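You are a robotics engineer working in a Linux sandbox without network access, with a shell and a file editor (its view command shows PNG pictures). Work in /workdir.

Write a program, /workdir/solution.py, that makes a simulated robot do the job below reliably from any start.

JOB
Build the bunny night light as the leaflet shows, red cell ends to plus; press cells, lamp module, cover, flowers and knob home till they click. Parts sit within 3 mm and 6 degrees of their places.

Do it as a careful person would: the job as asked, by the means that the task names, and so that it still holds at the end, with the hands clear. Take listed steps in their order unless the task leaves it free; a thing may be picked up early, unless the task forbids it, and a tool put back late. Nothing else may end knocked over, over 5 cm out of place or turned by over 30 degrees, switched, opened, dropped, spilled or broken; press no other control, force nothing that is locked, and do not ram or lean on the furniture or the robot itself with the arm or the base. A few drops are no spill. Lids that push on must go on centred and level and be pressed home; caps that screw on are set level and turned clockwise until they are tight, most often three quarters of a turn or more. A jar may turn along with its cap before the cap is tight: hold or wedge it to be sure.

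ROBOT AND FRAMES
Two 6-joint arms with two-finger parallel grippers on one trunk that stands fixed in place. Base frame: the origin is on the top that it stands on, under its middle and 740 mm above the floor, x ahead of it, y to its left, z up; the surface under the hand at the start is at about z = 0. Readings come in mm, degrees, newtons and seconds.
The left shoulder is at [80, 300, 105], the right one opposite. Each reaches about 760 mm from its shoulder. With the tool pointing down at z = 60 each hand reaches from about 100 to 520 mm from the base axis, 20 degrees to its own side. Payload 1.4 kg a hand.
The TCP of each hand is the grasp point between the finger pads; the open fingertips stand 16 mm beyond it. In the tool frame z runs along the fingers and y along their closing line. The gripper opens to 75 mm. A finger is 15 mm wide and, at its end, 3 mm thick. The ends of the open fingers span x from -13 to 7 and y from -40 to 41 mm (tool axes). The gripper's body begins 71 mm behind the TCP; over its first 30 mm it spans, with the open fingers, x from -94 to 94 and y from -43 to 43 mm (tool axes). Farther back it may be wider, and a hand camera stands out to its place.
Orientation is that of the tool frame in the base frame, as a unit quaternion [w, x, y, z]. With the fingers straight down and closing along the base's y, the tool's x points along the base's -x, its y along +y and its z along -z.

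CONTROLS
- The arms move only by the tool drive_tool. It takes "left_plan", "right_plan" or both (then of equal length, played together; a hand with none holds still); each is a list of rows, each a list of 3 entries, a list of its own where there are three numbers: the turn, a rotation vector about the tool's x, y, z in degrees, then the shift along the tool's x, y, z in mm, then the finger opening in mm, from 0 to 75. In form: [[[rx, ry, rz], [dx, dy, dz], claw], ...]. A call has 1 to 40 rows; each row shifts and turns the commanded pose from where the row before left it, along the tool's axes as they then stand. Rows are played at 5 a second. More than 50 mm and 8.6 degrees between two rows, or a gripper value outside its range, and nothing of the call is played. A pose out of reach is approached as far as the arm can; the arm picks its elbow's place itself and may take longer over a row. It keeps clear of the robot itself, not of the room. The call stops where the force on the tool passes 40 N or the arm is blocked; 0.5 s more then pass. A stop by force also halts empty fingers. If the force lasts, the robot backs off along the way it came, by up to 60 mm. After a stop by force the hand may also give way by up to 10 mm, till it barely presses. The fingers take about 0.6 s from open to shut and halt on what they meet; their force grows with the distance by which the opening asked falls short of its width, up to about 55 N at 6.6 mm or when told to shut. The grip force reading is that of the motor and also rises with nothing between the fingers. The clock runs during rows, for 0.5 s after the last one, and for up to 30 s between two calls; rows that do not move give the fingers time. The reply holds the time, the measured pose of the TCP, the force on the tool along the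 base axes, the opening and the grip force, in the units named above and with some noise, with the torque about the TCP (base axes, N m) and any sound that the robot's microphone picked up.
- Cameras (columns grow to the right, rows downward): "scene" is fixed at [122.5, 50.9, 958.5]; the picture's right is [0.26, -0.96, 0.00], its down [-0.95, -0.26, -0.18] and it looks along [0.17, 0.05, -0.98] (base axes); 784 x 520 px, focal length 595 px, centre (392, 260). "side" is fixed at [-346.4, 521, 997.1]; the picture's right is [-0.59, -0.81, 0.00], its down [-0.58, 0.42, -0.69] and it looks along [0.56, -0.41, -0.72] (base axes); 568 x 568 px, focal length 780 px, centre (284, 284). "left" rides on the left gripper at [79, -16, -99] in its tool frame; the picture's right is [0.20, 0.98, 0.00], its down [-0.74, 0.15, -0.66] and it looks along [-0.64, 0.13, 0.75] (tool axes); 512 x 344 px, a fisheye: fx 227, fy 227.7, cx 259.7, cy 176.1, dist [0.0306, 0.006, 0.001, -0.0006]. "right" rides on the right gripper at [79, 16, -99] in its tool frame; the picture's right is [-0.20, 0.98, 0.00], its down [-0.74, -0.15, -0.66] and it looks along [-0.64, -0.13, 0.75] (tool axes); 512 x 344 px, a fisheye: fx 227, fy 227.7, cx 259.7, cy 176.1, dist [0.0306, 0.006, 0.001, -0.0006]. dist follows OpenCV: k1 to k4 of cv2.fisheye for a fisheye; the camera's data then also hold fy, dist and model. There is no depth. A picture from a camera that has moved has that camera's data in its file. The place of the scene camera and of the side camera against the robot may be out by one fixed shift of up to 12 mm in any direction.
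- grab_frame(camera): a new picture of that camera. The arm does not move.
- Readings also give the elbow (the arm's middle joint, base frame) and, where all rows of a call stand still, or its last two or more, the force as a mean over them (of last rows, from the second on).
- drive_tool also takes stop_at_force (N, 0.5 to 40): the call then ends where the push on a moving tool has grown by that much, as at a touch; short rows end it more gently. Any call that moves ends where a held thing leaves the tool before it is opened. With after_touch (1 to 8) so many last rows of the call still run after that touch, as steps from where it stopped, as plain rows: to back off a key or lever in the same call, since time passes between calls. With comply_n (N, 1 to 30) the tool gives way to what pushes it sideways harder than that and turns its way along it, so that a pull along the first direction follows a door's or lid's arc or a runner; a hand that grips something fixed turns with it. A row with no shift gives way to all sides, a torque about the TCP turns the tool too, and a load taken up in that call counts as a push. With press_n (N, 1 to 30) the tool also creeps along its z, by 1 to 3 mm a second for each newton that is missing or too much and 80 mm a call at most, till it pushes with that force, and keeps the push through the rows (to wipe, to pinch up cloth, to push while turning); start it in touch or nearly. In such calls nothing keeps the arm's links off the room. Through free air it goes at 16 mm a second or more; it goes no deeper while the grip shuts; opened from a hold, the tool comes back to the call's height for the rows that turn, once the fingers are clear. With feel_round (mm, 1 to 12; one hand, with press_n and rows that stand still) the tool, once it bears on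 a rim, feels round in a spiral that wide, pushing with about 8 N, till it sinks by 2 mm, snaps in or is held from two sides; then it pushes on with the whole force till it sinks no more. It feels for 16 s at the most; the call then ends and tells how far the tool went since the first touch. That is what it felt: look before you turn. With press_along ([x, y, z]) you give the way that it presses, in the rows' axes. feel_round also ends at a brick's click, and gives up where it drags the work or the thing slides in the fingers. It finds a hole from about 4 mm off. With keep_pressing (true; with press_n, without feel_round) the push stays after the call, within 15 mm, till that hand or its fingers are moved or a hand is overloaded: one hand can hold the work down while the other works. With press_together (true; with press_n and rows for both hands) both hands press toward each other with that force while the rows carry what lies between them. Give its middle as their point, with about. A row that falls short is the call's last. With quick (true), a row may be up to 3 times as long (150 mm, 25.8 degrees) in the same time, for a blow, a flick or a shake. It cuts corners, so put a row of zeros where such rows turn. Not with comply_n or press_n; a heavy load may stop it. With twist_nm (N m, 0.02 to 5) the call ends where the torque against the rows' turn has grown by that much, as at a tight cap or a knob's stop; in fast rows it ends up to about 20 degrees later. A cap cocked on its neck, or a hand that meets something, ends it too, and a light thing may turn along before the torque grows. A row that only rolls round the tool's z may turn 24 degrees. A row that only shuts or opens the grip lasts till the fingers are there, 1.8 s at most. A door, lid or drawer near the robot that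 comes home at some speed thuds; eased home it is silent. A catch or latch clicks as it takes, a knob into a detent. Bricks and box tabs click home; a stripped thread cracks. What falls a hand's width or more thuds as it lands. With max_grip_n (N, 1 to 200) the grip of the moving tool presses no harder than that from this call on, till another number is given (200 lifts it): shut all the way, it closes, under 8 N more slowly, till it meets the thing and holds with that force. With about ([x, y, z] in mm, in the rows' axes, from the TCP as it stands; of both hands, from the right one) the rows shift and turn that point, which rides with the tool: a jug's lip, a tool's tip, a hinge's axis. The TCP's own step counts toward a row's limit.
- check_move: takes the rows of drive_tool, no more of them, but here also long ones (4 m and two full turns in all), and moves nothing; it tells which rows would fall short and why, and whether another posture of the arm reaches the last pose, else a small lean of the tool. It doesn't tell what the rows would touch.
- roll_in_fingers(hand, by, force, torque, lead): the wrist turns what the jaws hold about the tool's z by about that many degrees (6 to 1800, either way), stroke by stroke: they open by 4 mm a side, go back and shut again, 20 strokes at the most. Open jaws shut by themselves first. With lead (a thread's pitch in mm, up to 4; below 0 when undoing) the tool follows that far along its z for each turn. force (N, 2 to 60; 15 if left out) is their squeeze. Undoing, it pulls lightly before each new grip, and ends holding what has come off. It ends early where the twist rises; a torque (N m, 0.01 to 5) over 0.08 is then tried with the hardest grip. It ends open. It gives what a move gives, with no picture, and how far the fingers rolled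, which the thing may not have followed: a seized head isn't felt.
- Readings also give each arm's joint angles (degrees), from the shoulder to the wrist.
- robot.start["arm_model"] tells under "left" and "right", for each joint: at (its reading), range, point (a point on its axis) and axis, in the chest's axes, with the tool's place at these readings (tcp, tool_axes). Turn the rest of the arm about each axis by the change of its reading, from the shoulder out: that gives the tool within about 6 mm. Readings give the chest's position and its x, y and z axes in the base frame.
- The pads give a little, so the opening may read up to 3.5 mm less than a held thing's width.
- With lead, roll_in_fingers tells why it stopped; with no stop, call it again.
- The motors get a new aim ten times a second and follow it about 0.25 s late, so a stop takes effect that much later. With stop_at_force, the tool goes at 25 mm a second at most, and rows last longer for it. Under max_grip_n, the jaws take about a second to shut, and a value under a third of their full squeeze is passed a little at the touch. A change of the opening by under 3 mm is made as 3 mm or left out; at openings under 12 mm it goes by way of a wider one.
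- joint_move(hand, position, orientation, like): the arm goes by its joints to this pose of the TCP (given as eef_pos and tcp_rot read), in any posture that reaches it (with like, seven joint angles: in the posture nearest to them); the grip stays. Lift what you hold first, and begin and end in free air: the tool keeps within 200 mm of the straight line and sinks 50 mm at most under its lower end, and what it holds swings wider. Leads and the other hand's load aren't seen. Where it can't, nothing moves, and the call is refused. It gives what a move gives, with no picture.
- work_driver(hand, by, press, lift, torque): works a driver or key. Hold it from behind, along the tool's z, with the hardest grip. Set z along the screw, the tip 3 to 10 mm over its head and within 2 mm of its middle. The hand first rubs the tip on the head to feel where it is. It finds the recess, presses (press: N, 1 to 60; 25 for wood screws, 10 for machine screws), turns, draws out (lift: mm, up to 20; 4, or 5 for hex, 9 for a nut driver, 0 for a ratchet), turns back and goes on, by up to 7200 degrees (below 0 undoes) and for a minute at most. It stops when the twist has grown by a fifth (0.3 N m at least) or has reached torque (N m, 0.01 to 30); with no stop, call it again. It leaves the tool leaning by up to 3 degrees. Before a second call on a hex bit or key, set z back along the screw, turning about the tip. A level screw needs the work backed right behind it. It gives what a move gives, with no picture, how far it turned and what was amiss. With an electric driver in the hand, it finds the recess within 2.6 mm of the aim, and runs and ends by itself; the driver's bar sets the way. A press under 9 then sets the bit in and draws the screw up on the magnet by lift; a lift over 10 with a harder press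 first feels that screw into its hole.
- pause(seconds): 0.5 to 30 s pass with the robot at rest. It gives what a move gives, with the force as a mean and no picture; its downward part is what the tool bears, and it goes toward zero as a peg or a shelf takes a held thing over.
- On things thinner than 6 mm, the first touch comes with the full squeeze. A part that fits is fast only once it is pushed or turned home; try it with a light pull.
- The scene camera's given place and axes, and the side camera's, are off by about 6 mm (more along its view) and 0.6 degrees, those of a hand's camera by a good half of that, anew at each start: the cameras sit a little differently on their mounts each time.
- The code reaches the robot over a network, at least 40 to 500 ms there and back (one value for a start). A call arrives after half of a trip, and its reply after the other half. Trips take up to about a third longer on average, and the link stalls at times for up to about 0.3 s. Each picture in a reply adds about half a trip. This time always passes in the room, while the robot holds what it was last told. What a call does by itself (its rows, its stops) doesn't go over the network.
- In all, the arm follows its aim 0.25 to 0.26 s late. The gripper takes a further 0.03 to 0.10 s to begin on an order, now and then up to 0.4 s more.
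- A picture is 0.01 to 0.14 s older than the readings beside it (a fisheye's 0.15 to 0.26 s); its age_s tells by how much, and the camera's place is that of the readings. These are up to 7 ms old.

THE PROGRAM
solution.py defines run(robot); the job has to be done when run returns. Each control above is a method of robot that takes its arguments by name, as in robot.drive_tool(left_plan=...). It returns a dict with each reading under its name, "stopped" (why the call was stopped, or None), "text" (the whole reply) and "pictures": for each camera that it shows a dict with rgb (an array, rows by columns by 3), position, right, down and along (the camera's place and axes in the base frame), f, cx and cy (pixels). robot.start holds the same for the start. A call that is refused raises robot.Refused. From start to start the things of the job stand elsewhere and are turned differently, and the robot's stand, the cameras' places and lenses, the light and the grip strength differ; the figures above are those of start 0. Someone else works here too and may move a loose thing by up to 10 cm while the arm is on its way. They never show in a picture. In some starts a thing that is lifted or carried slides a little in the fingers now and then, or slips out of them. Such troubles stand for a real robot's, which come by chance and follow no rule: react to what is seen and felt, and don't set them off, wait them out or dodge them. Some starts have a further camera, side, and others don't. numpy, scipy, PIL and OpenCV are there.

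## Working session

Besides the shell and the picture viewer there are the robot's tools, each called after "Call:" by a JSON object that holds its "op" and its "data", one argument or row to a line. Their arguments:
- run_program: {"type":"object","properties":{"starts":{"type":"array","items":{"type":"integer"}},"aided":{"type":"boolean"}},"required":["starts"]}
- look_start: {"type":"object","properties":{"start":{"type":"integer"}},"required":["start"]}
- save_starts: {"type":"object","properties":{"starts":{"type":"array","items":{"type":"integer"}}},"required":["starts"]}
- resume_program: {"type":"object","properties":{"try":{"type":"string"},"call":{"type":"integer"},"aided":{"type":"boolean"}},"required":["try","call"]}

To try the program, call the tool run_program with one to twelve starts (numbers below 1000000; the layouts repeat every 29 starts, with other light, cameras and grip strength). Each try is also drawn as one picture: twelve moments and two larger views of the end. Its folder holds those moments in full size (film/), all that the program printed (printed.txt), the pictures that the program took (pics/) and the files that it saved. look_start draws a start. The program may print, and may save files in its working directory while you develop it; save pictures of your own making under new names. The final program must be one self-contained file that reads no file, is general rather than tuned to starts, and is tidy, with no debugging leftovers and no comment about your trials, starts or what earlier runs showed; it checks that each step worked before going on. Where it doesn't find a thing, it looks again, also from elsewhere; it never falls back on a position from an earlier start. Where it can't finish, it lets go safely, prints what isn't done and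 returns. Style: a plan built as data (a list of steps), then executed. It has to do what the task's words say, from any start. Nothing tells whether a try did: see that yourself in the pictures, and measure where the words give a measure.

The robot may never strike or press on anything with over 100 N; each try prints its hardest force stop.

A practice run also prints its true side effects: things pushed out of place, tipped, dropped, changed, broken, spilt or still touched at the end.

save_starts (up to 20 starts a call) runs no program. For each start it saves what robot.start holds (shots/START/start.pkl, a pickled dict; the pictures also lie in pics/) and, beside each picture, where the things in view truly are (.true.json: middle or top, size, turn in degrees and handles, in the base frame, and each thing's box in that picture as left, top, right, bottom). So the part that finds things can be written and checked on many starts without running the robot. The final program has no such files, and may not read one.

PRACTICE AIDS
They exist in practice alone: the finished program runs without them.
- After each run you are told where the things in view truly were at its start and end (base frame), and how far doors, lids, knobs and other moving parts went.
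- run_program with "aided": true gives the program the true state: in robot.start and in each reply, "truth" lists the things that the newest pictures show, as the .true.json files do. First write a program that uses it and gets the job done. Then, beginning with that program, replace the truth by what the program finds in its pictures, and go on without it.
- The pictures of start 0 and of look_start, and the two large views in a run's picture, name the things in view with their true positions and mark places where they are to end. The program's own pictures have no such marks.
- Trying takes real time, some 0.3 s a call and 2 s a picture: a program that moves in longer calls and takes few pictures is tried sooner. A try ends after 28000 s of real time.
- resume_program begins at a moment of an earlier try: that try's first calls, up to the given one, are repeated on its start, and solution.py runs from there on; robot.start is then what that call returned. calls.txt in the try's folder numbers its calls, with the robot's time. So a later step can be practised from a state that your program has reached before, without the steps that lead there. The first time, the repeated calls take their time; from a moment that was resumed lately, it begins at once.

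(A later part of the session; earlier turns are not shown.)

View /workdir/dev/v.png

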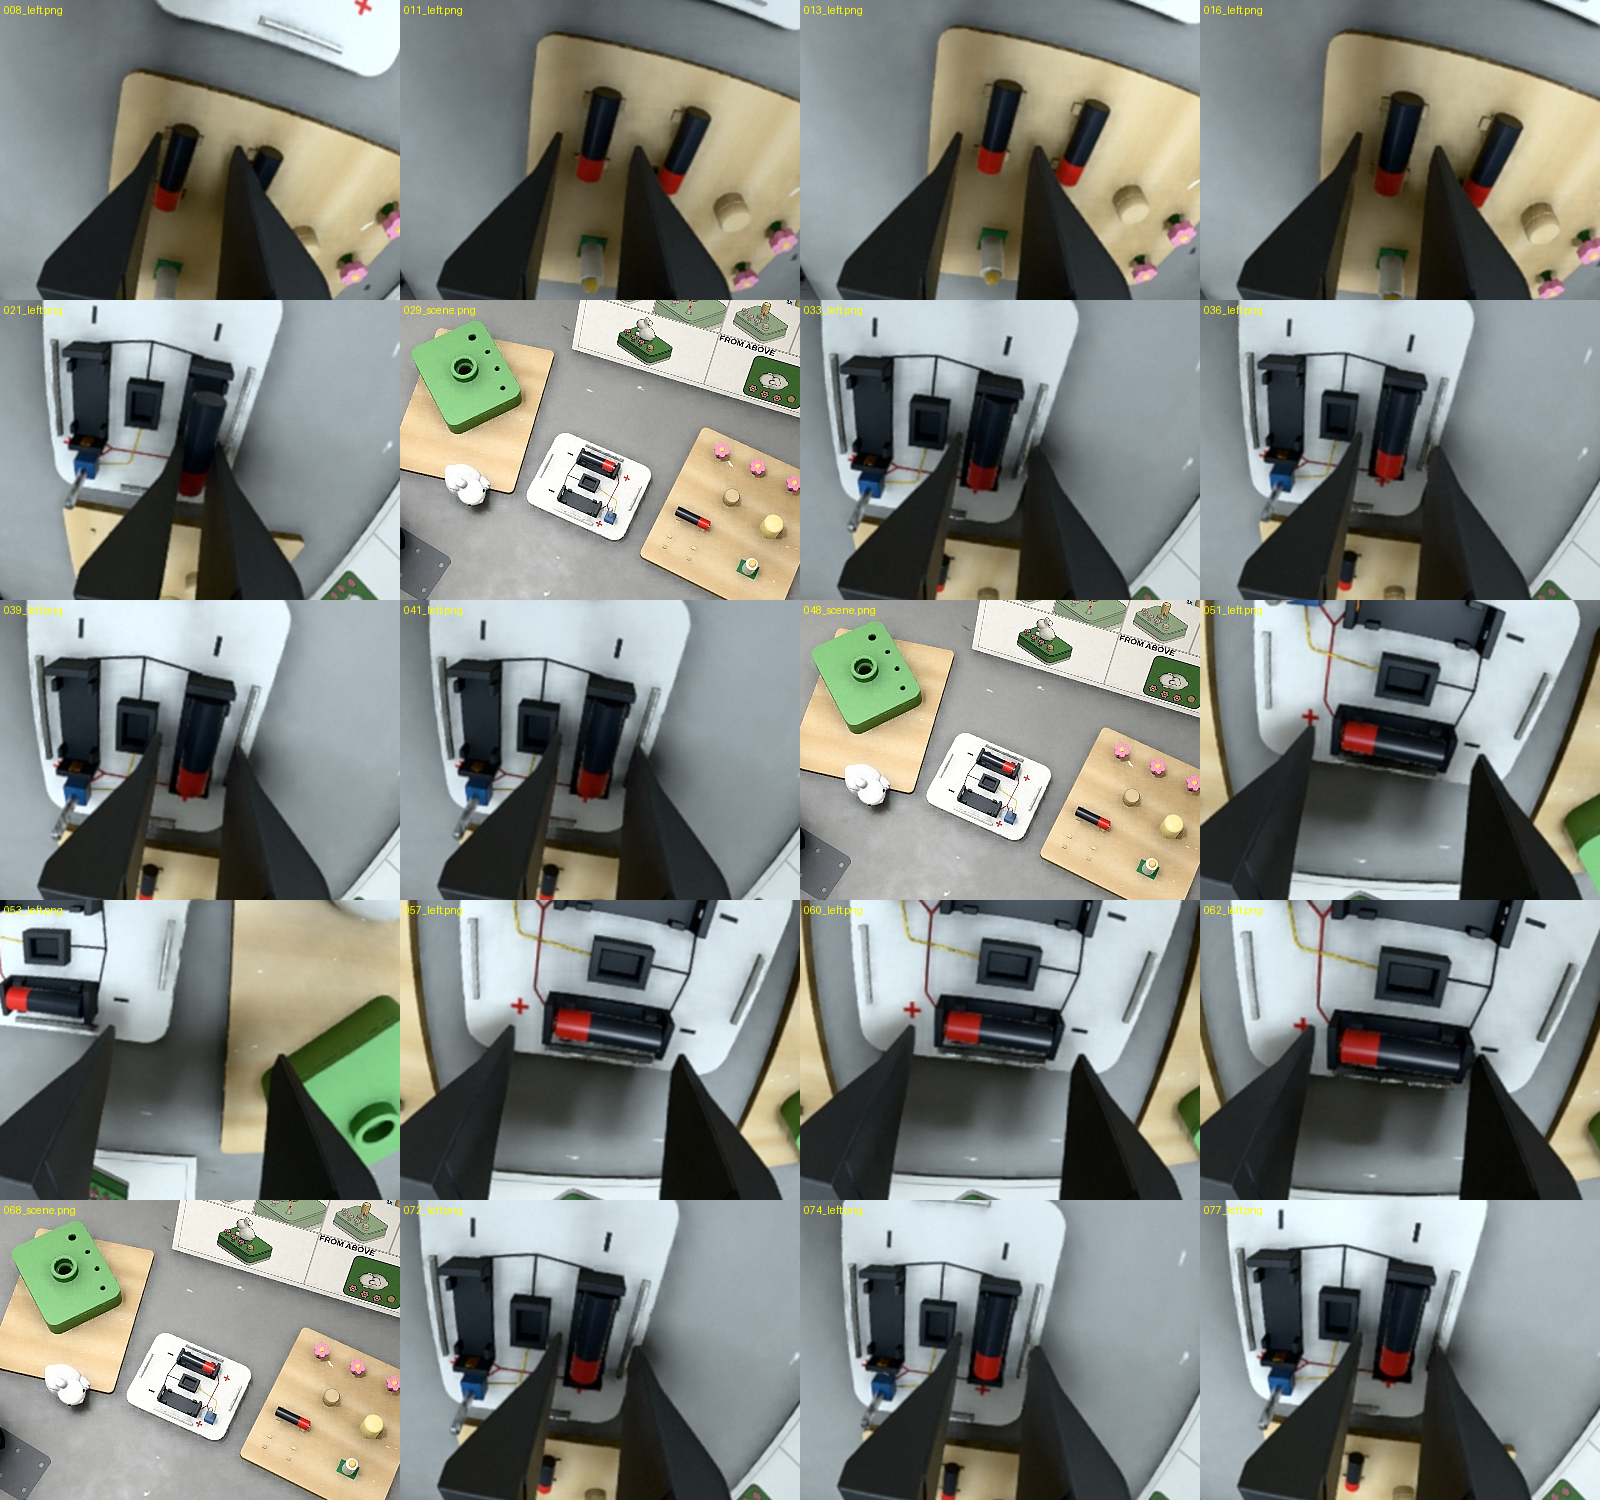

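```bash
cd /workdir && cmp solution.py dev/pure_v1.py && echo same && wc -l src/* && cat mk.sh && ls runs | tail -15
```

```text
same
  214 src/a_geom.py
  185 src/b_models.py
  284 src/c_vision.py
   82 src/d_chain.py
  202 src/e_arm.py
  381 src/f_bench.py
  183 src/g_ways.py
  406 src/h_skills.py
   36 src/i_plan.py
 1973 total
#!/bin/sh
cd /workdir; cat src/*.py "$@" > solution.py; python -m py_compile solution.py
038_start223
038_start228
038_start230
038_start231
038_start31337
038_start4711
038_start500001
038_start77777
038_start9002
039_start222
039_start231
039_start77777
040_start222
041_start222
042_start222
```

```bash
cd /workdir && cat src/h_skills.py
```

```text
# ----------------------------------------------------------------------------
# Skills.
# ----------------------------------------------------------------------------

# All that is on the table, the easiest to find first.
KIT = (TRAY, MAT, LEAFLET, BASE, COVER, CELL, CELL, LAMP, FLOWER, FLOWER, FLOWER, DIFFUSER, KNOB, BUNNY)
OUTWARD = {"left": 1, "right": -1}
LOOKOUTS = ((230, 60), (350, 60), (350, 230), (220, 200), (330, 380), (200, 400))
PRESSES = (14, 22, 30)  # N
TOUCH = 2.5  # N
SEATED = 2.0  # a part that is seen farther than this from its place is fitted anew


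class Search:
    """Where to try next for a seat: at its likeliest place, given those at which the load has come down in vain."""
    PLACES = np.mgrid[-4:4.1:0.2, -4:4.1:0.2].reshape(2, -1).T

    def __init__(self, play):
        self.play, self.odds, self.bias = play, self.near((0, 0), max(1.3, 2 * play)), np.zeros(2)
        self.rounds = 4  # those that are left before the load has to be taken anew

    def near(self, place, reach):
        return np.exp(-0.5 * ((self.PLACES - place) ** 2).sum(1) / reach ** 2)

    @property
    def aim(self):
        return self.PLACES[self.odds.argmax()] - self.bias

    def missed(self, place):
        self.bias = np.clip(self.bias + 0.35 * (place - self.aim - self.bias), -2.5, 2.5)
        self.odds = self.odds * (1 - 0.75 * self.near(place, self.play))


class Builder(Bench):
    def __init__(self, robot):
        super().__init__(robot)
        self.loose, self.random = [Thing(kind) for kind in KIT], np.random.default_rng(0)
        self.base, self.busy = self.loose[KIT.index(BASE)], self.arms["right"]
        self.search = None  # for the seat of the present load
        self.setbacks = (Setback, robot.Refused, np.linalg.LinAlgError, QhullError)

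    def route(self, arm, goal):
        """Postures that lead to the goal over everything on the way."""
        way = np.linspace(arm.q, goal, int(np.abs(goal - arm.q).max() / 7) + 2)
        poses = arm.pose_at(way)
        points = apply(poses, arm.outer())
        room = Relief(self.standing).above(points, 40).min(-1)
        if self.missing():
            room = np.minimum(room, points[..., 2].min(-1) - 85)
        height = (poses[:, 2, 3] + 15 - room).max()
        lifts = height - poses[:, 2, 3]
        return [arm.posture(shift(z=lift) @ T, q) if lift > 1 else q for q, T, lift in zip(way, poses, lifts)] + [goal]

    def travel(self, arm, T):
        arm.settle(T, 3, 3, self.route(arm, arm.posture(T)))

    def raised(self, arm, T):
        """T, or as far above it as the hand and its load have to be to touch nothing."""
        room = Relief(self.standing).above(apply(T, arm.outer()), 25).min()
        return shift(z=max(15 - room, 0)) @ T

    def beside(self, arm, T, distance):
        """A free pose to the side of T, from which the hand's camera sees what is under T."""
        sides = [pose(s * unit(T[:3, 1] * (1, 1, 0))) @ T for s in (-distance, distance)]
        return self.raised(arm, min(sides, key=lambda T: abs(norm(T[:2, 3] - arm.chain.points[0, :2]) - 280)))

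    def park(self, arm):
        """Swing an arm out of the way; with a load it stays over the table."""
        s = OUTWARD[arm.side]
        goal = arm.posture(shift(180, 500 * s, 190) @ turn(z=60 * s) @ turn(y=-20) @ DOWN)
        if arm.load:
            goal = self.route(arm, np.r_[goal[0] / 5, arm.q[1:]])[-2]
        if np.abs(goal - arm.q).max() > 8:
            arm.play(self.route(arm, goal) + [goal])

    def employ(self, arm):
        for other in self.arms.values():
            if other is not arm:
                self.park(other)
        self.busy = arm

    def views(self):
        """Pictures of the table from ever more places."""
        for arm in self.arms.values():
            self.park(arm)
        for camera in self.cameras:
            yield self.overview(camera)
        for arm in [self.busy] if self.busy.load else self.arms.values():
            self.employ(arm)
            for x, y in LOOKOUTS:
                T = shift(x, y * OUTWARD[arm.side], 150) @ turn(y=-10) @ DOWN
                self.travel(arm, self.raised(arm, T))
                yield self.look(arm)

    def lose(self, thing):
        """The thing no longer stands where it stood."""
        self.standing.remove(thing)
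        thing.astray = bool(thing.kind.pinches)

    def missing(self):
        return [thing for thing in self.loose if thing not in self.standing and thing is not self.busy.load]

    def survey(self, wanted):
        """Find what isn't known to stand anywhere, and look further till the wanted kinds are there."""
        for view in self.views():
            doubted = [thing for thing in self.standing if not (thing.sighted or thing.hidden)]
            for thing in self.missing():
                if thing.astray:
                    self.find(thing, view)
            for thing in doubted:
                if not any(cover.covers(thing.T[:3, 3], 40) for cover in self.all(COVER) if thing is self.base):
                    self.lose(thing)
            for thing in self.missing():
                if doubted or not thing.astray:
                    self.find(thing, view)
            if all(self.all(kind) for kind in wanted):
                return
        raise Setback("the %s is nowhere to be seen" % next(kind.name for kind in wanted if not self.all(kind)))

    def watch(self, arm, thing):
        """Look, and make sure that the thing is still about where it was."""
        before, here, view = thing.T, arm.T, self.look(arm)
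        if thing.hidden:
            return
        self.reconsider(thing, view)
        unseen = not thing.sighted
        if unseen:  # it may only be lost in the hand's shadow
            self.travel(arm, self.beside(arm, shift(z=25) @ here, 90))
            view = self.look(arm)
            self.reconsider(thing, view)
        if not thing.sighted:
            self.lose(thing)
            self.find(thing, view)
        if thing not in self.standing or thing.off(before) > 20:
            raise Setback("the %s is not where it was" % thing.name)
        if unseen:
            self.travel(arm, here)

    def approach(self, arm, thing, T):
        """Go to T, and look at the thing from there."""
        self.travel(arm, T)
        self.watch(arm, thing)

    def inspect(self, thing):
        """Look at a thing from somewhere above it."""
        x, y = np.clip(thing.T[:2, 3] + self.random.uniform(-40, 40, 2), (210, -420), (380, 420))
        arm = self.arms["left" if y > 0 else "right"]
        self.employ(arm)
        self.approach(arm, thing, self.raised(arm, shift(x, y, 130) @ turn(y=-10) @ DOWN))

    def withdraw(self, arm, height):
        """Go up by this much or as far as the arm can, square to the fingers' closing line."""
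        with contextlib.suppress(Stopped):
            arm.play(arm.line(pose(height * upward(arm.T)) @ arm.T, 8))

    def pick(self, part, way):
        """Pick the part up; tells whether that was done, rather than left for a new plan after a closer look."""
        arm, planned = way.arm, part.T

        def at(up):
            return pose(up * upward(part.T @ way.hold)) @ part.T @ way.hold

        self.employ(arm)
        arm.opening, over = way.opening, part.top - at(0)[2, 3] + 26
        self.approach(arm, part, at(over))
        for up in (over, over, over, 0, 0):
            if norm(gap(planned, part.T)[3:]) > 25 or (part.astray and not Planner(self, part).allows(way)):
                self.withdraw(arm, 10 + max(at(over)[2, 3] - arm.T[2, 3], 0))
                return False
            if not up:
                arm.settle(at(0), 0, free=False)
                self.look(arm)
                if norm(gap(at(0), arm.T)[:2]) < 2:
                    break
            elif norm(gap(at(up), arm.T)[:3] * (1, 1, 0.5)) > 3:
                arm.settle(at(up), 2)
                self.watch(arm, part)
        arm.fingers(0, max_grip_n=part.kind.squeeze)
        self.lose(part)
        if abs(arm.width - way.pinch.width) > 3 + way.pinch.width / 15:
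            raise Setback("the fingers did not close on the %s" % part.name)
        arm.load, arm.grip, self.search = part, inv(arm.T) @ part.T, Search(part.kind.play)
        arm.grip[1, 3] -= apply(arm.grip @ way.hold, PADS)[1]
        self.withdraw(arm, 16)
        return True

    def let_go(self, arm, part, T):
        """Open the fingers and take them up and away from the part, which should stay at T."""
        arm.load = None
        self.stand(part, righted(part, T), FLAT)
        arm.fingers(min(75.0, max(arm.width + 9, 1.25 * arm.width)))
        if tilt_of(T) > 5:
            arm.play(arm.line(arm.T @ shift(z=-35), 8))
        self.withdraw(arm, part.top - arm.T[2, 3] + 26)

    def rest_on(self, arm, T):
        """Bear lightly on what holds the tool at T; gives how far above T the tool stays."""
        arm.play(list(arm.pushing(T, -TOUCH * UP) + arm.SHAKE), 10)
        return arm.T[2, 3] - T[2, 3]

    def press(self, arm, T, height):
        """Press ever harder toward T, from this far above it, till the load clicks home."""
        clicks, force = arm.clicks, TOUCH
        for limit in PRESSES:
            forces = np.linspace(force, limit, 9 if force == TOUCH else 4)[1:]
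            way, force = [arm.pushing(shift(z=height * max(0, 1 - f / PRESSES[0])) @ T, -f * UP) for f in forces], limit
            try:
                arm.play(arm.trembling(way) + way[-1:] * 2, 10)
            except Stopped:
                break
            if arm.clicks > clicks:
                break

    def sink(self, arm, T, height):
        """Let the load down lightly toward T, from this far above it, till it is in or stops; gives where it got to."""
        aim = height
        while True:
            before, height = height, aim + self.rest_on(arm, shift(z=aim) @ T)
            if height < arm.load.kind.sunk or height > before - 1.5:
                return height
            aim = max(height - 2, 0)

    def edge_in(self, arm, T):
        """Dip the low edge of the tilted load into its seat, slide it up to the far wall, and right it there.

        Gives the pose, near T, that the seat has led the tool over."""
        kind = arm.load.kind
        top = shift(z=kind.entry) @ T
        foot = (top @ arm.grip)[:3, 3]

        def leaning(way, tilt, ahead, up):
            return pose(foot + ahead * way + up * UP, rot(np.cross(UP, way) * tilt)) @ pose(-foot) @ top

        ways = [rot((0, 0, angle))[0] for angle in range(0, 360, 45)]
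        tilted = np.array([leaning(way, kind.dip, 0, 0) for way in ways])
        way = ways[Relief(self.standing).strain(arm, tilted, 5, 4 * self.random.random(len(ways))).argmin()]
        # tilt, mm ahead, mm up, N ahead, N down
        stages = np.array([(kind.dip, -2.5, 5, 0, 0), (kind.dip, -2.5, 0, 0, 1),
                           (kind.dip, 2, -2, 1.5, 2), (0, 2, -5, 1.5, 2)])
        arm.settle(leaning(way, *stages[0, :3]), 0.8, 2)
        for first, last, rows in zip(stages, stages[1:], (6, 10, 12)):
            arm.play(arm.trembling([arm.pushing(leaning(way, *stage[:3]), stage[3] * way - stage[4] * UP)
                                    for stage in np.linspace(first, last, rows)]), 10)
        return pose(gap(T, arm.T)[:3] * (1, 1, 0) - 1.7 * way) @ T

    def feel_in(self, arm, T):
        """Try the load at some places about T; tells whether it went in."""
        kind, search = arm.load.kind, self.search
        height, caught = kind.entry, False  # caught: it has stopped part of the way in, and is rocked to all sides
        for count in itertools.count(1):
            place = shift(*rot((0, 0, 137.5 * count))[0] * count ** 0.5 if caught else search.aim) @ T
            if kind.dip and not caught:
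                place = self.edge_in(arm, place)
                height = gap(T, arm.T)[2]
            else:
                above = shift(z=height + (2 if caught else 3)) @ place
                arm.settle(above, 0.6, 2, arm.trembling(arm.line(above, 3)), free=not caught)
            height = self.sink(arm, place, height)
            if not caught and height > kind.entry - 3:
                search.missed(gap(T, arm.T)[:2])
            caught = height < kind.entry - 3
            if height < kind.sunk or (count >= 8 and height < kind.entry - 7):
                return True
            if count >= (15 if caught else 5):
                return False
            height = height if caught else max(height, kind.entry)

    def insert(self, arm, seat):
        """Bring the load home in its seat on the base."""
        kind = arm.load.kind

        def at(up):
            return shift(z=up) @ self.base.T @ seat @ inv(arm.grip)

        if kind is COVER:  # from above its place, it hides the base
            self.approach(arm, self.base, self.beside(arm, at(kind.clear + 8), 100))
        self.approach(arm, self.base, at(kind.clear + 8))
        while True:
            for _ in range(3):
                if norm(gap(at(kind.clear), arm.T)[:3] * (1, 1, 0.5)) > 1:
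                    arm.settle(at(kind.clear), 0.7)
                    self.watch(arm, self.base)
            clicks, self.search.rounds = arm.clicks, self.search.rounds - 1
            if self.feel_in(arm, at(0)):
                x, y, height = gap(at(0), arm.T)[:3]
                home = shift(x / 2, y / 2) @ at(0)
                if kind.clicks and arm.clicks == clicks:
                    self.press(arm, home, height)
                height = self.rest_on(arm, home)
                if kind.loose and abs(height) < 3:
                    arm.settle(at(height + 2), 0.5)
                    arm.settle(at(height - 2.5), 0, free=False)
                if arm.clicks > clicks if kind.clicks else height > -3:
                    return
            arm.play(arm.trembling([arm.q] + arm.line(at(kind.clear + 4), 4)), 10)
            if self.search.rounds <= 0:
                raise Setback("the %s would not go home" % kind.name)

    def set_down(self, arm, spot):
        """Stand the load on a free spot."""
        def at(up):
            return shift(z=up) @ spot @ inv(arm.grip)

        if spot is None:
            raise Setback("there is no room to set the %s down" % arm.load.name)
        self.travel(arm, at(20))
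        self.look(arm)
        arm.settle(at(4), 2)
        self.rest_on(arm, at(0))
        self.let_go(arm, arm.load, spot)

    def fetch(self, step, whim):
        """Have a part for this step in a hand that can seat it; gives the turn with which it will go in."""
        for _ in range(8):
            arm = self.busy
            wanted = [BASE] if arm.load else [BASE, step.kind]
            if any(thing.kind in wanted for thing in self.missing()):
                self.survey(wanted)
            goal = self.base.T @ step.seat
            if arm.load:
                planner = Planner(self, arm.load, whim)
                way = planner.onward(arm, goal)
                spot = planner.lay_by(arm) if self.search.rounds <= 0 or way.effort == np.inf else None
                if spot is None and way.effort < np.inf:
                    return way.spin
                self.set_down(arm, spot)
                continue
            parts = [part for part in self.all(step.kind) if part.astray] or self.all(step.kind)
            way, part = min(((Planner(self, part, whim).best(part.T, goal), part) for part in parts),
                            key=lambda choice: choice[0].effort)
            direct = way.effort + 60 * (fallen(part.T) and not part.kind.pegged)
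            effort, spot, first_leg = Planner(self, part, whim).detour(goal) if direct > 55 else (np.inf, None, None)
            if effort + 15 < direct:
                if self.pick(part, first_leg):
                    self.search.rounds = 0
                    self.set_down(first_leg.arm, spot @ first_leg.spin)
            elif direct < np.inf:
                if self.pick(part, way):
                    return way.spin
            else:
                self.inspect(part)
                break
        raise Setback("neither arm can bring the %s to its place" % step.kind.name)

    def check_seated(self, arm, part, seat):
        """Make sure by looking that a part which has been let go sits in its place."""
        self.look(arm)
        if not part.sighted or part.off(self.base.T @ seat) > SEATED:
            self.watch(arm, part)
        if part.off(self.base.T @ seat) > SEATED:
            raise Setback("the %s does not sit in its place" % part.name)

    def fit_part(self, step, whim):
        """One attempt at a step; once its part is home, that part belongs to the base."""
        seat = step.seat @ self.fetch(step, whim)
        arm, part, clicks = self.busy, self.busy.load, self.busy.clicks
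        try:
            self.insert(arm, seat)
        except Setback:
            if not step.kind.clicks or arm.clicks == clicks:
                raise
        self.let_go(arm, part, self.base.T @ seat)
        if not step.kind.clicks:
            self.check_seated(arm, part, seat)
        self.standing.remove(part)
        self.loose.remove(part)
        self.base.add(part.solids, seat)
        self.base.parts.append((part, seat))
        self.base.deck += DECK * (step.kind is COVER)

    def recover(self):
        """Get the working hand into free air."""
        arm = self.busy
        if arm.load:
            self.search.rounds -= 1
        else:
            arm.fingers(min(75.0, max(arm.width + 9, arm.opening)))
        self.withdraw(arm, 25)

    def perform(self, step):
        """Carry out one step of the plan; tells whether it was done."""
        for attempt in range(ATTEMPTS):
            try:
                if attempt:
                    self.recover()
                self.fit_part(step, 4.0 * min(attempt, 3))
                return True
            except self.setbacks as setback:
                print("%s: %s" % (step.name, setback))
        return False

    def finish(self):
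        """Put down what is still held, and take the hands out of the way."""
        arm = self.busy
        for _ in range(4):
            try:
                if arm.load:
                    self.recover()
                    self.set_down(arm, Planner(self, arm.load, 10).lay_by(arm))
                for other in self.arms.values():
                    self.park(other)
                return
            except self.setbacks as setback:
                print("clearing up: %s" % setback)
```

```bash
cd /workdir && cat src/f_bench.py
```

```text
# ----------------------------------------------------------------------------
# Finding things: their look from above is swept over the picture of the table.
# ----------------------------------------------------------------------------

AREA = np.array([[-60.0, -560.0], [720.0, 560.0]])  # the corners of the part of the table that matters


class Thing(Body):
    def __init__(self, kind):
        super().__init__(None, np.eye(4))
        self.kind, self.name, self.solids = kind, kind.name, []
        self.add(kind.solids, np.eye(4))
        self.deck = {MAT: BOARD, TRAY: BOARD, BASE: PLATE}.get(kind, 0.0)  # the height at which others can stand on it
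        self.parts = []  # (thing, pose in this one's frame) of what has been fitted to it
        self.astray = False  # it has left the place where it was first seen

    def add(self, solids, T):
        """Make these solids, at the pose T in its own frame, a part of the thing."""
        self.solids = self.solids + [(apply(T, points), colour) for points, colour in solids]
        self.shape = Shape(self.solids, self.kind.plain)
        self.outer = self.shape.points[ConvexHull(self.shape.points).vertices]
        self.middle = (self.outer.min(0) + self.outer.max(0)) / 2
        self.radius = np.linalg.norm(self.outer - self.middle, axis=1).max()

    @property
    def sighted(self):
        return self.edges >= 12 and self.seen > self.kind.enough

    @property
    def hidden(self):
        return self.edges < max(15, self.radius)

    @property
    def may_lie(self):
        return self.astray or self.kind is BUNNY

    @property
    def top(self):
        return apply(self.T, self.outer)[:, 2].max()

    def rests(self):
        """The poses in which it may be on level ground, about the origin."""
        yield np.eye(4)
        for tilt, roll in self.kind.lying:
            T = turn(x=tilt) @ turn(z=roll)
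            yield shift(*-apply(T, self.middle)[:2], -apply(T, self.outer)[:, 2].min()) @ T

    def off(self, T):
        """How far, on average, the thing's outer points are from where they would be at the pose T."""
        if not self.kind.period:
            T = T @ turn(z=yaw_of(inv(T) @ self.T))
        return float(np.linalg.norm(apply(T, self.outer) - apply(self.T, self.outer), axis=1).mean())

    def covers(self, places, margin=0.0):
        """Whether these places lie under the thing."""
        sides = ConvexHull(apply(self.T, self.outer)[:, :2]).equations
        return (places[..., :2] @ sides[:, :2].T + sides[:, 2]).max(-1) < margin


def disc(cells):
    return cv2.getStructuringElement(cv2.MORPH_ELLIPSE, (2 * cells + 1,) * 2)


def grown(mask, cells):
    return cv2.dilate(mask.astype(np.uint8), disc(cells)) > 0


def grain(image):
    """How strongly an image changes at each place, and twice the direction in which it does, as a complex number."""
    slope = np.gradient(np.atleast_3d(image), axis=0) + 1j * np.gradient(np.atleast_3d(image), axis=1)
    return (slope ** 2).sum(-1)


def end_for_end(thing, T):
    return T @ pose(thing.middle) @ turn(x=180) @ pose(-thing.middle)


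def wrong_way_round(view, thing):
    """Whether a thing whose ends look alike turns the other one to the camera: only its foot has a dark middle."""
    facing = thing.T[:3, 2] @ unit(view.T[:3, 3] - apply(thing.T, thing.middle))
    end = thing.T @ shift(z=2 * thing.middle[2] * (facing > 0))
    rings = [view.project(apply(end, lathe([(radius, 0)]))) for radius in (1.8, thing.kind.rim)]
    middle, rim = (np.median(sample(view.tones, pixels)[:, 0]) for pixels in rings)
    shown = abs(facing) > 0.45 and view.shows(rings[1]).all() and sample(view.screened, rings[0] / 4).max() < 0.5
    return shown and (middle < rim - 0.4 if facing > 0 else middle > rim - 0.2)


def guesses(view, thing, rest, level, others, count):
    """The poses, each `rest` turned and shifted, that best show the thing's colours and outline among the others."""
    radius = np.linalg.norm(apply(rest, thing.outer)[:, :2], axis=1).max()
    cell = float(np.clip(radius / 13, 1.5, 4))
    n = int(radius / cell) + 6
    heights, which = thing.shape.from_above(rest, np.dstack(np.mgrid[-n:n + 1, -n:n + 1] * cell))
    grid = np.dstack(np.mgrid[60:AREA[1, 0]:cell, AREA[0, 1]:AREA[1, 1]:cell])
    tones = cv2.GaussianBlur(view.tones, (0, 0), max(0.3, 0.3 * cell * view.f[0] / view.T[2, 3]))
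    explained = np.zeros(tones.shape[:2], np.uint8)
    for other in others:
        for pixel in Edges(view, other, others).pixels():
            cv2.circle(explained, pixel.round().astype(int).tolist(), 4, 1, -1)

    def at_height_of(mask):
        pixels = view.project(np.dstack([grid, np.full(grid.shape[:2], level + np.median(heights[mask]))]))
        shown = view.shows(pixels) & (sample(view.screened, pixels / 4)[..., 0] < 0.5)
        return sample(tones, pixels), shown, sample(explained, pixels, cv2.INTER_NEAREST)[..., 0] == 0

    def swept(image, kernel, yaw):
        kernel = cv2.warpAffine(np.float32(kernel), cv2.getRotationMatrix2D((n, n), yaw, 1), kernel.shape)
        return cv2.filter2D(np.float32(image), -1, kernel, borderType=cv2.BORDER_CONSTANT)

    layers = []
    for colour in sorted({solid[3] for solid in thing.shape.solids}):
        mask = np.isin(which, [k for k, solid in enumerate(thing.shape.solids) if solid[3] == colour])
        if mask.sum() >= 6:
            seen, shown, _ = at_height_of(mask)
            around = grown(mask, 4) & ~grown(mask, 1)
            like = np.exp(-3 * unlike(seen, tone(np.array(colour, float)))) * shown
            layers.append((like, mask / mask.sum() - 0.5 * around / around.sum(), mask.sum() ** 0.25))
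    seen, shown, new = at_height_of(grown(which < 0, 1) & (which >= 0))
    edges, rim = grain(seen) * shown * new, grain(cv2.GaussianBlur(np.float32(which >= 0), (0, 0), 0.8))
    edges, rim = edges / (np.abs(edges) + 0.04 ** 2), rim / np.abs(rim).sum()

    period = thing.kind.period if abs(rest[2, 2]) > 0.99 else 360
    yaws = np.linspace(0, period, int(period * np.radians(radius / cell) / 3) + 1, endpoint=False)
    scores = []
    for yaw in yaws:
        turned = rim * np.exp(2j * np.radians(yaw))
        outline = swept(edges.real, turned.real, yaw) + swept(edges.imag, turned.imag, yaw)
        colours = sum(w * np.log(np.maximum(swept(like, kernel, yaw), 0) + 0.03) for like, kernel, w in layers)
        scores.append(np.exp(colours / sum(w for _, _, w in layers)) * (np.maximum(outline, 0) + 0.1))
    scores, found = np.array(scores), []
    for other in others:
        if thing.astray and other.deck:
            sights = view.project(np.dstack([grid, np.full(grid.shape[:2], level + apply(rest, thing.middle)[2])]))
            for part, seat in other.parts:
                if part.kind is thing.kind:
                    middle = apply(other.T @ seat, part.middle)
                    scores *= np.linalg.norm(view.on_level(sights, middle[2]) - middle, axis=-1) > 12
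        elif (other.kind in BOARDS) == (thing.kind in BOARDS):
            scores *= ~other.covers(grid, 4)
    for _ in range(count):
        k, i, j = np.unravel_index(scores.argmax(), scores.shape)
        found.append((shift(*grid[i, j], level) @ turn(z=yaws[k]) @ rest, scores[k, i, j]))
        alike = np.abs(wrap(yaws - yaws[k], period or 360)) < 40
        scores[alike] *= np.linalg.norm(grid - grid[i, j], axis=-1) > 0.7 * radius
    return found


# ----------------------------------------------------------------------------
# The bench: where everything stands, kept up to date from the pictures.
# ----------------------------------------------------------------------------

SAME = np.eye(6)
FLAT = np.array([3.0, 3.0, 0.15, 0.1, 0.1, 7.0])  # the doubt about a thing that has been spotted on level ground
VAGUE = np.array([40.0, 40.0, 0.15, 0.1, 0.1, 4.0])  # about a tall one
LYING = np.array([3.0, 3.0, 0.8, 4.0, 4.0, 8.0])  # about one that has fallen over
ASKEW = np.array([4.0, 4.0, 3.0, 8.0, 8.0, 8.0])  # about one that may lean
PERCHED = np.array([5.0, 5.0, 8.0, 11.0, 11.0, 8.0])  # and about one that has come down on the night light's parts
SLIDES = (([0.5, 0.2, 0.4, 0.3, 0.5, 0.5], 1.25),  # how a load may have moved between the pads, and how likely that is
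          ([2.0, 0.3, 4.0, 0.5, 3.0, 1.5], 1.0),
          ([4.0, 0.5, 5.0, 2.0, 14.0, 3.0], 0.85))


class Bench:
    def __init__(self, robot):
        self.robot, self.belief, self.standing = robot, Belief(), []
        self.arms = {side: Arm(robot, side, self.belief) for side in ("left", "right")}
        self.cameras = {name: Offsets(self.belief, [9, 9, 10, 0.5, 0.5, 0.5])
                        for name in ("scene", "side") if name in robot.start["pictures"]}
        for side, arm in self.arms.items():
            arm.find_fingers(robot.start["pictures"][side])

    def stand(self, thing, T, spread):
        """From now on the thing stands at T, give or take this spread."""
        thing.T = T
        self.belief.loosen(thing, spread, keep=0)
        if thing not in self.standing:
            self.standing.append(thing)

    def all(self, kind):
        return [thing for thing in self.standing if thing.kind is kind]

    def levels(self, places):
        """The height of the table, board or base at each place."""
        decks = [thing.deck * thing.covers(places) for thing in self.standing if thing.deck]
        return np.max(decks + [np.zeros(places.shape[:-1])], 0)

    def overview(self, camera):
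        """Take a picture with a fixed camera, and update that camera and the things in view from it."""
        view = View(self.robot.grab_frame(camera=camera)["pictures"][camera])
        view.T = view.prior = nudge(view.T, self.cameras[camera].value)
        view.screens = [(Shape([(points, None) for points in arm.hull()]), inv(view.T)) for arm in self.arms.values()]
        view.terms = {self.cameras[camera]: SAME}
        self.register(view)
        return view

    def look(self, arm):
        """Take a picture with the hand's camera, and update the arm, its grip and the things in view from it."""
        view = arm.view()
        if arm.load:
            self.check_grip(arm, view)
            view.screens.append((Shape([(points, None) for points, _ in arm.load.solids]), inv(arm.mount) @ arm.grip))
        self.register(view)
        return view

    def check_grip(self, arm, view):
        """See whether the load has slid or turned between the pads."""
        part, axes, outcomes = arm.load, np.kron(np.eye(2), arm.T[:3, :3]), []
        part.prior = arm.T @ arm.grip
        from_pads = lever(part.prior[:3, 3] - apply(arm.T, PADS)) @ axes
        for spread, favour in SLIDES:
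            spread, part.T = from_pads @ np.diag(spread) ** 2 @ from_pads.T, part.prior
            edges = Edges(view, part, [part], view.spacing)
            if len(edges.points) >= 12:
                part.T = nudge(part.T, likeliest([edges], spread, part.T[:3, 3], 1000))
                fit(view, [part], [part], [part], spread, (2, 1.5, 1.5))
                if part.sighted:
                    outcomes.append((part.merit * favour, part.T))
        if outcomes:
            part.T = max(outcomes, key=lambda outcome: outcome[0])[1]
            if part.off(part.prior) > 1.0:
                arm.grip = inv(arm.T) @ part.T

    def register(self, view):
        """Fit the camera and all that stands in its view to the picture, and learn from that."""
        for thing in self.standing:
            thing.prior, thing.seen, thing.edges = thing.T, 0.0, 0
            self.belief.loosen(thing, [0.1, 0.1, 0.01, 0.003, 0.003, 0.05])
        sets = [Edges(view, thing, self.standing, 2 * view.spacing)
                for thing in self.standing if thing.kind is not LEAFLET]
        sets = sorted((e for e in sets if len(e.points) >= 6), key=lambda e: -len(e.points))
        if not sets:
            return
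        shown, eye = [e.body for e in sets], view.T[:3, 3]
        spread = self.belief.spread(self.belief.link([view.terms] + [{thing: SAME} for thing in shown]))
        relative = np.c_[-SAME, lever(eye - shown[0].T[:3, 3])]
        doubt = 2 * relative @ spread[:12, :12] @ relative.T + np.diag([1.5, 1.5, 1.0, 0.2, 0.2, 0.2]) ** 2
        view.T = nudge(view.T, -likeliest(sets, doubt, eye, int(np.clip(25 * np.trace(doubt[:3, :3]), 500, 5000))))
        fit(view, self.standing, shown, [view] + shown, spread, (4, 3, 2))
        for thing in shown:
            if not thing.sighted:
                thing.T = thing.prior
        self.learn(view, [thing for thing in shown if thing.sighted])

    def learn(self, view, things):
        """Finish the fit of the camera and these things, and take it into the belief."""
        if not things:
            view.T = view.prior
            return
        link = self.belief.link([view.terms] + [{thing: SAME} for thing in things])
        information = fit(view, self.standing, things, [view] + things, self.belief.spread(link), (2, 1.5))
        change = np.concatenate([gap(x.prior, x.T) for x in [view] + things])
        for thing in things:
            thing.T = thing.prior
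        self.belief.learn(link, change, information)
        for x in [view] + self.standing:
            x.prior = x.T

    def footings(self, view, thing, T):
        """The ways in which a thing that was spotted at T may stand there, as (pose, spread, favour)."""
        if thing.kind in BOARDS + (LEAFLET,):
            return [(T, FLAT if thing.kind in BOARDS else VAGUE, 1.0)]
        middle, ways = apply(T, thing.middle), []
        if not fallen(T):
            T = pose(middle) @ turn(z=yaw_of(T)) @ pose(-thing.middle)
        low, sight = apply(T, thing.outer)[:, 2].min() if fallen(T) else T[2, 3], middle - view.T[:3, 3]
        for level in sorted({0.0} | {other.deck for other in self.standing if other is not thing}):
            there = pose(sight / sight[2] * (level - low)) @ T
            on = self.levels(apply(there, thing.outer)) == level
            if level:
                if self.levels(apply(there, thing.middle)) == level:
                    ways.append((there, LYING if fallen(T) else FLAT, 1.0))
                if on.any() and not on.all() and not thing.deck:
                    ways.append((there if fallen(T) else self.propped(thing, there, sight), ASKEW, 0.97))
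                if on.any() and level > BOARD:
                    ways.append((pose(sight / sight[2] * 10) @ there, PERCHED, 0.9))
            elif (on.any() or thing.deck) and (fallen(T) or not thing.kind.pegged):
                ways.append((there, LYING if fallen(T) else FLAT, 1.0))
        return ways

    def propped(self, thing, T, sight):
        """How a thing that is seen along this line at T stands, with part of its sole on a board."""
        sole = np.linspace(0, thing.outer[thing.outer[:, 2] < 0.5], 12).reshape(-1, 3)
        middle, flat = apply(T, thing.middle), turn(z=yaw_of(T))
        for _ in range(3):
            ground = apply(T, sole)
            ground[:, 2] = self.levels(ground)
            if np.ptp(ground[:, 2]) > PLATE:
                break
            planes = ConvexHull(np.vstack([ground, ground - UP]), qhull_options="QJ").equations
            planes = planes[planes[:, 2] > 0.05]
            heights = -(planes[:, :2] @ middle[:2] + planes[:, 3]) / planes[:, 2]
            normal = planes[heights.argmin(), :3]
            tilt = min(np.degrees(np.arccos(min(normal[2], 1))), 18)
            middle = middle + sight / sight[2] * (heights.min() + thing.middle[2] - middle[2])
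            T = pose(middle, rot(unit(np.cross(UP, normal)) * tilt)) @ flat @ pose(-thing.middle)
        return T

    def reconsider(self, thing, view):
        """Where a thing fits the picture poorly, try the other ways in which it may stand there."""
        if thing.seen < 0.8:
            leaning = [(thing.T, ASKEW, 0.9)] if thing.astray or tilt_of(thing.T) > 1 else []
            self.choose(thing, view, self.footings(view, thing, thing.T) + leaning, 1.15 * thing.merit)
        shaded = thing.kind.plain and norm(thing.T[:3, 3] - view.T[:3, 3]) < 170
        if thing.seen < (0.5 if shaded else 0.9 if view.dist is None else 0.8) and thing.may_lie:
            starts = [way for T in self.variants(view, thing) for way in self.footings(view, thing, T)]
            self.choose(thing, view, starts, 1.1 * thing.merit)
        if thing.astray and thing.kind.rim and thing.sighted and view.dist is not None and wrong_way_round(view, thing):
            self.stand(thing, end_for_end(thing, thing.T), LYING)

    def variants(self, view, thing):
        """The few poses about the thing's place, each a rest or its own pose turned, that best fit the picture."""
        middle, scored = apply(thing.T, thing.middle), []
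        others = [other for other in self.standing if other is not thing]
        shifts = np.pad(np.mgrid[-8:9, -8:9].reshape(2, -1).T, ((0, 0), (0, 4)))
        for rest, angle in itertools.product([thing.T, *thing.rests()], range(0, 360, 20)):
            if abs(rest[2, 2]) < 0.99 or angle < max(thing.kind.period, 1):
                T = turn(z=angle) @ rest
                body = Body(thing.shape, pose(middle - apply(T, thing.middle)) @ T)
                edges = Edges(view, body, others + [body], view.spacing)
                if len(edges.points) >= 12:
                    scores = edges.scan(shifts, middle, 80, 2.2) * len(edges.points) ** 0.2
                    scored.append((scores.max(), nudge(body.T, shifts[scores.argmax()])))
        return [T for _, T in sorted(scored, key=lambda pair: -pair[0])[:8]]

    def tryout(self, view, thing, T, spread):
        """Fit the thing, which is about at T, to the picture; gives the pose that the camera has in that fit."""
        bodies = [other for other in self.standing if other is not thing] + [thing]
        joint = np.zeros((12, 12))
        joint[:6, :6] = self.belief.spread(self.belief.link([view.terms]))
        about_middle = lever(T[:3, :3] @ -thing.middle)
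        joint[6:, 6:] = about_middle @ np.diag(spread) ** 2 @ about_middle.T
        thing.T, thing.prior, thing.seen, thing.edges = T, T, 0.0, 0
        edges = Edges(view, thing, bodies, view.spacing)
        if len(edges.points) >= 12:
            thing.T = nudge(T, likeliest([edges], joint[6:, 6:], T[:3, 3], 1500))
            fit(view, bodies, [thing], [view, thing], joint, (3, 2, 1.5))
        camera, view.T = view.T, view.prior
        return camera

    def choose(self, thing, view, starts, least=0.0):
        """Stand the thing where it fits best, from one of these (pose, spread, favour), if that beats `least`."""
        before, best = (thing.T, thing.seen, thing.edges), None
        for start, spread, favour in starts:
            if thing.kind.rim and start[:3, 2] @ before[0][:3, 2] < -0.7:
                start = end_for_end(thing, start)
            camera = self.tryout(view, thing, start, spread)
            points, sight = apply(thing.T, thing.outer), thing.T[:3, 3] - view.T[:3, 3]
            afloat = (points[:, 2] - self.levels(points)).min()
            if spread is ASKEW and afloat > 1.5:
                start, spread = pose(-afloat * sight / sight[2]) @ thing.T, LYING
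                camera = self.tryout(view, thing, start, spread)
            if thing.sighted and thing.seen > 0.5 and thing.merit * favour > least:
                least, best = thing.merit * favour, (start, spread, thing.T, camera)
        thing.T, thing.seen, thing.edges = before
        if best:
            start, spread, T, view.T = best
            self.stand(thing, start, spread * (8, 8, 1, 1, 1, 2))
            thing.prior, thing.T = start, T
            if thing.kind is not LEAFLET:
                self.learn(view, [thing])
            view.T = view.prior
        return best is not None

    def find(self, thing, view):
        """Search the whole picture for the thing, and stand it where it is; tells whether it was there."""
        rests = thing.rests() if thing.may_lie else [np.eye(4)]
        others = [other for other in self.standing if other is not thing]
        level = 0 if thing.kind in BOARDS + (LEAFLET,) else BOARD / 2
        spotted = [guess for rest in rests for guess in guesses(view, thing, rest, level, others, 4)]
        spotted.sort(key=lambda guess: -guess[1])
        likely, unlikely = [], []
        for T, score in spotted[:max(5, len(spotted) // 3)]:
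            if score > 0.02:
                starts = unlikely if score < 0.6 * spotted[0][1] else likely
                starts += [(T, spread, favour * score ** 0.3) for T, spread, favour in self.footings(view, thing, T)]
        found = self.choose(thing, view, likely) or self.choose(thing, view, unlikely)
        if found and thing.may_lie:
            self.reconsider(thing, view)
        return found
```

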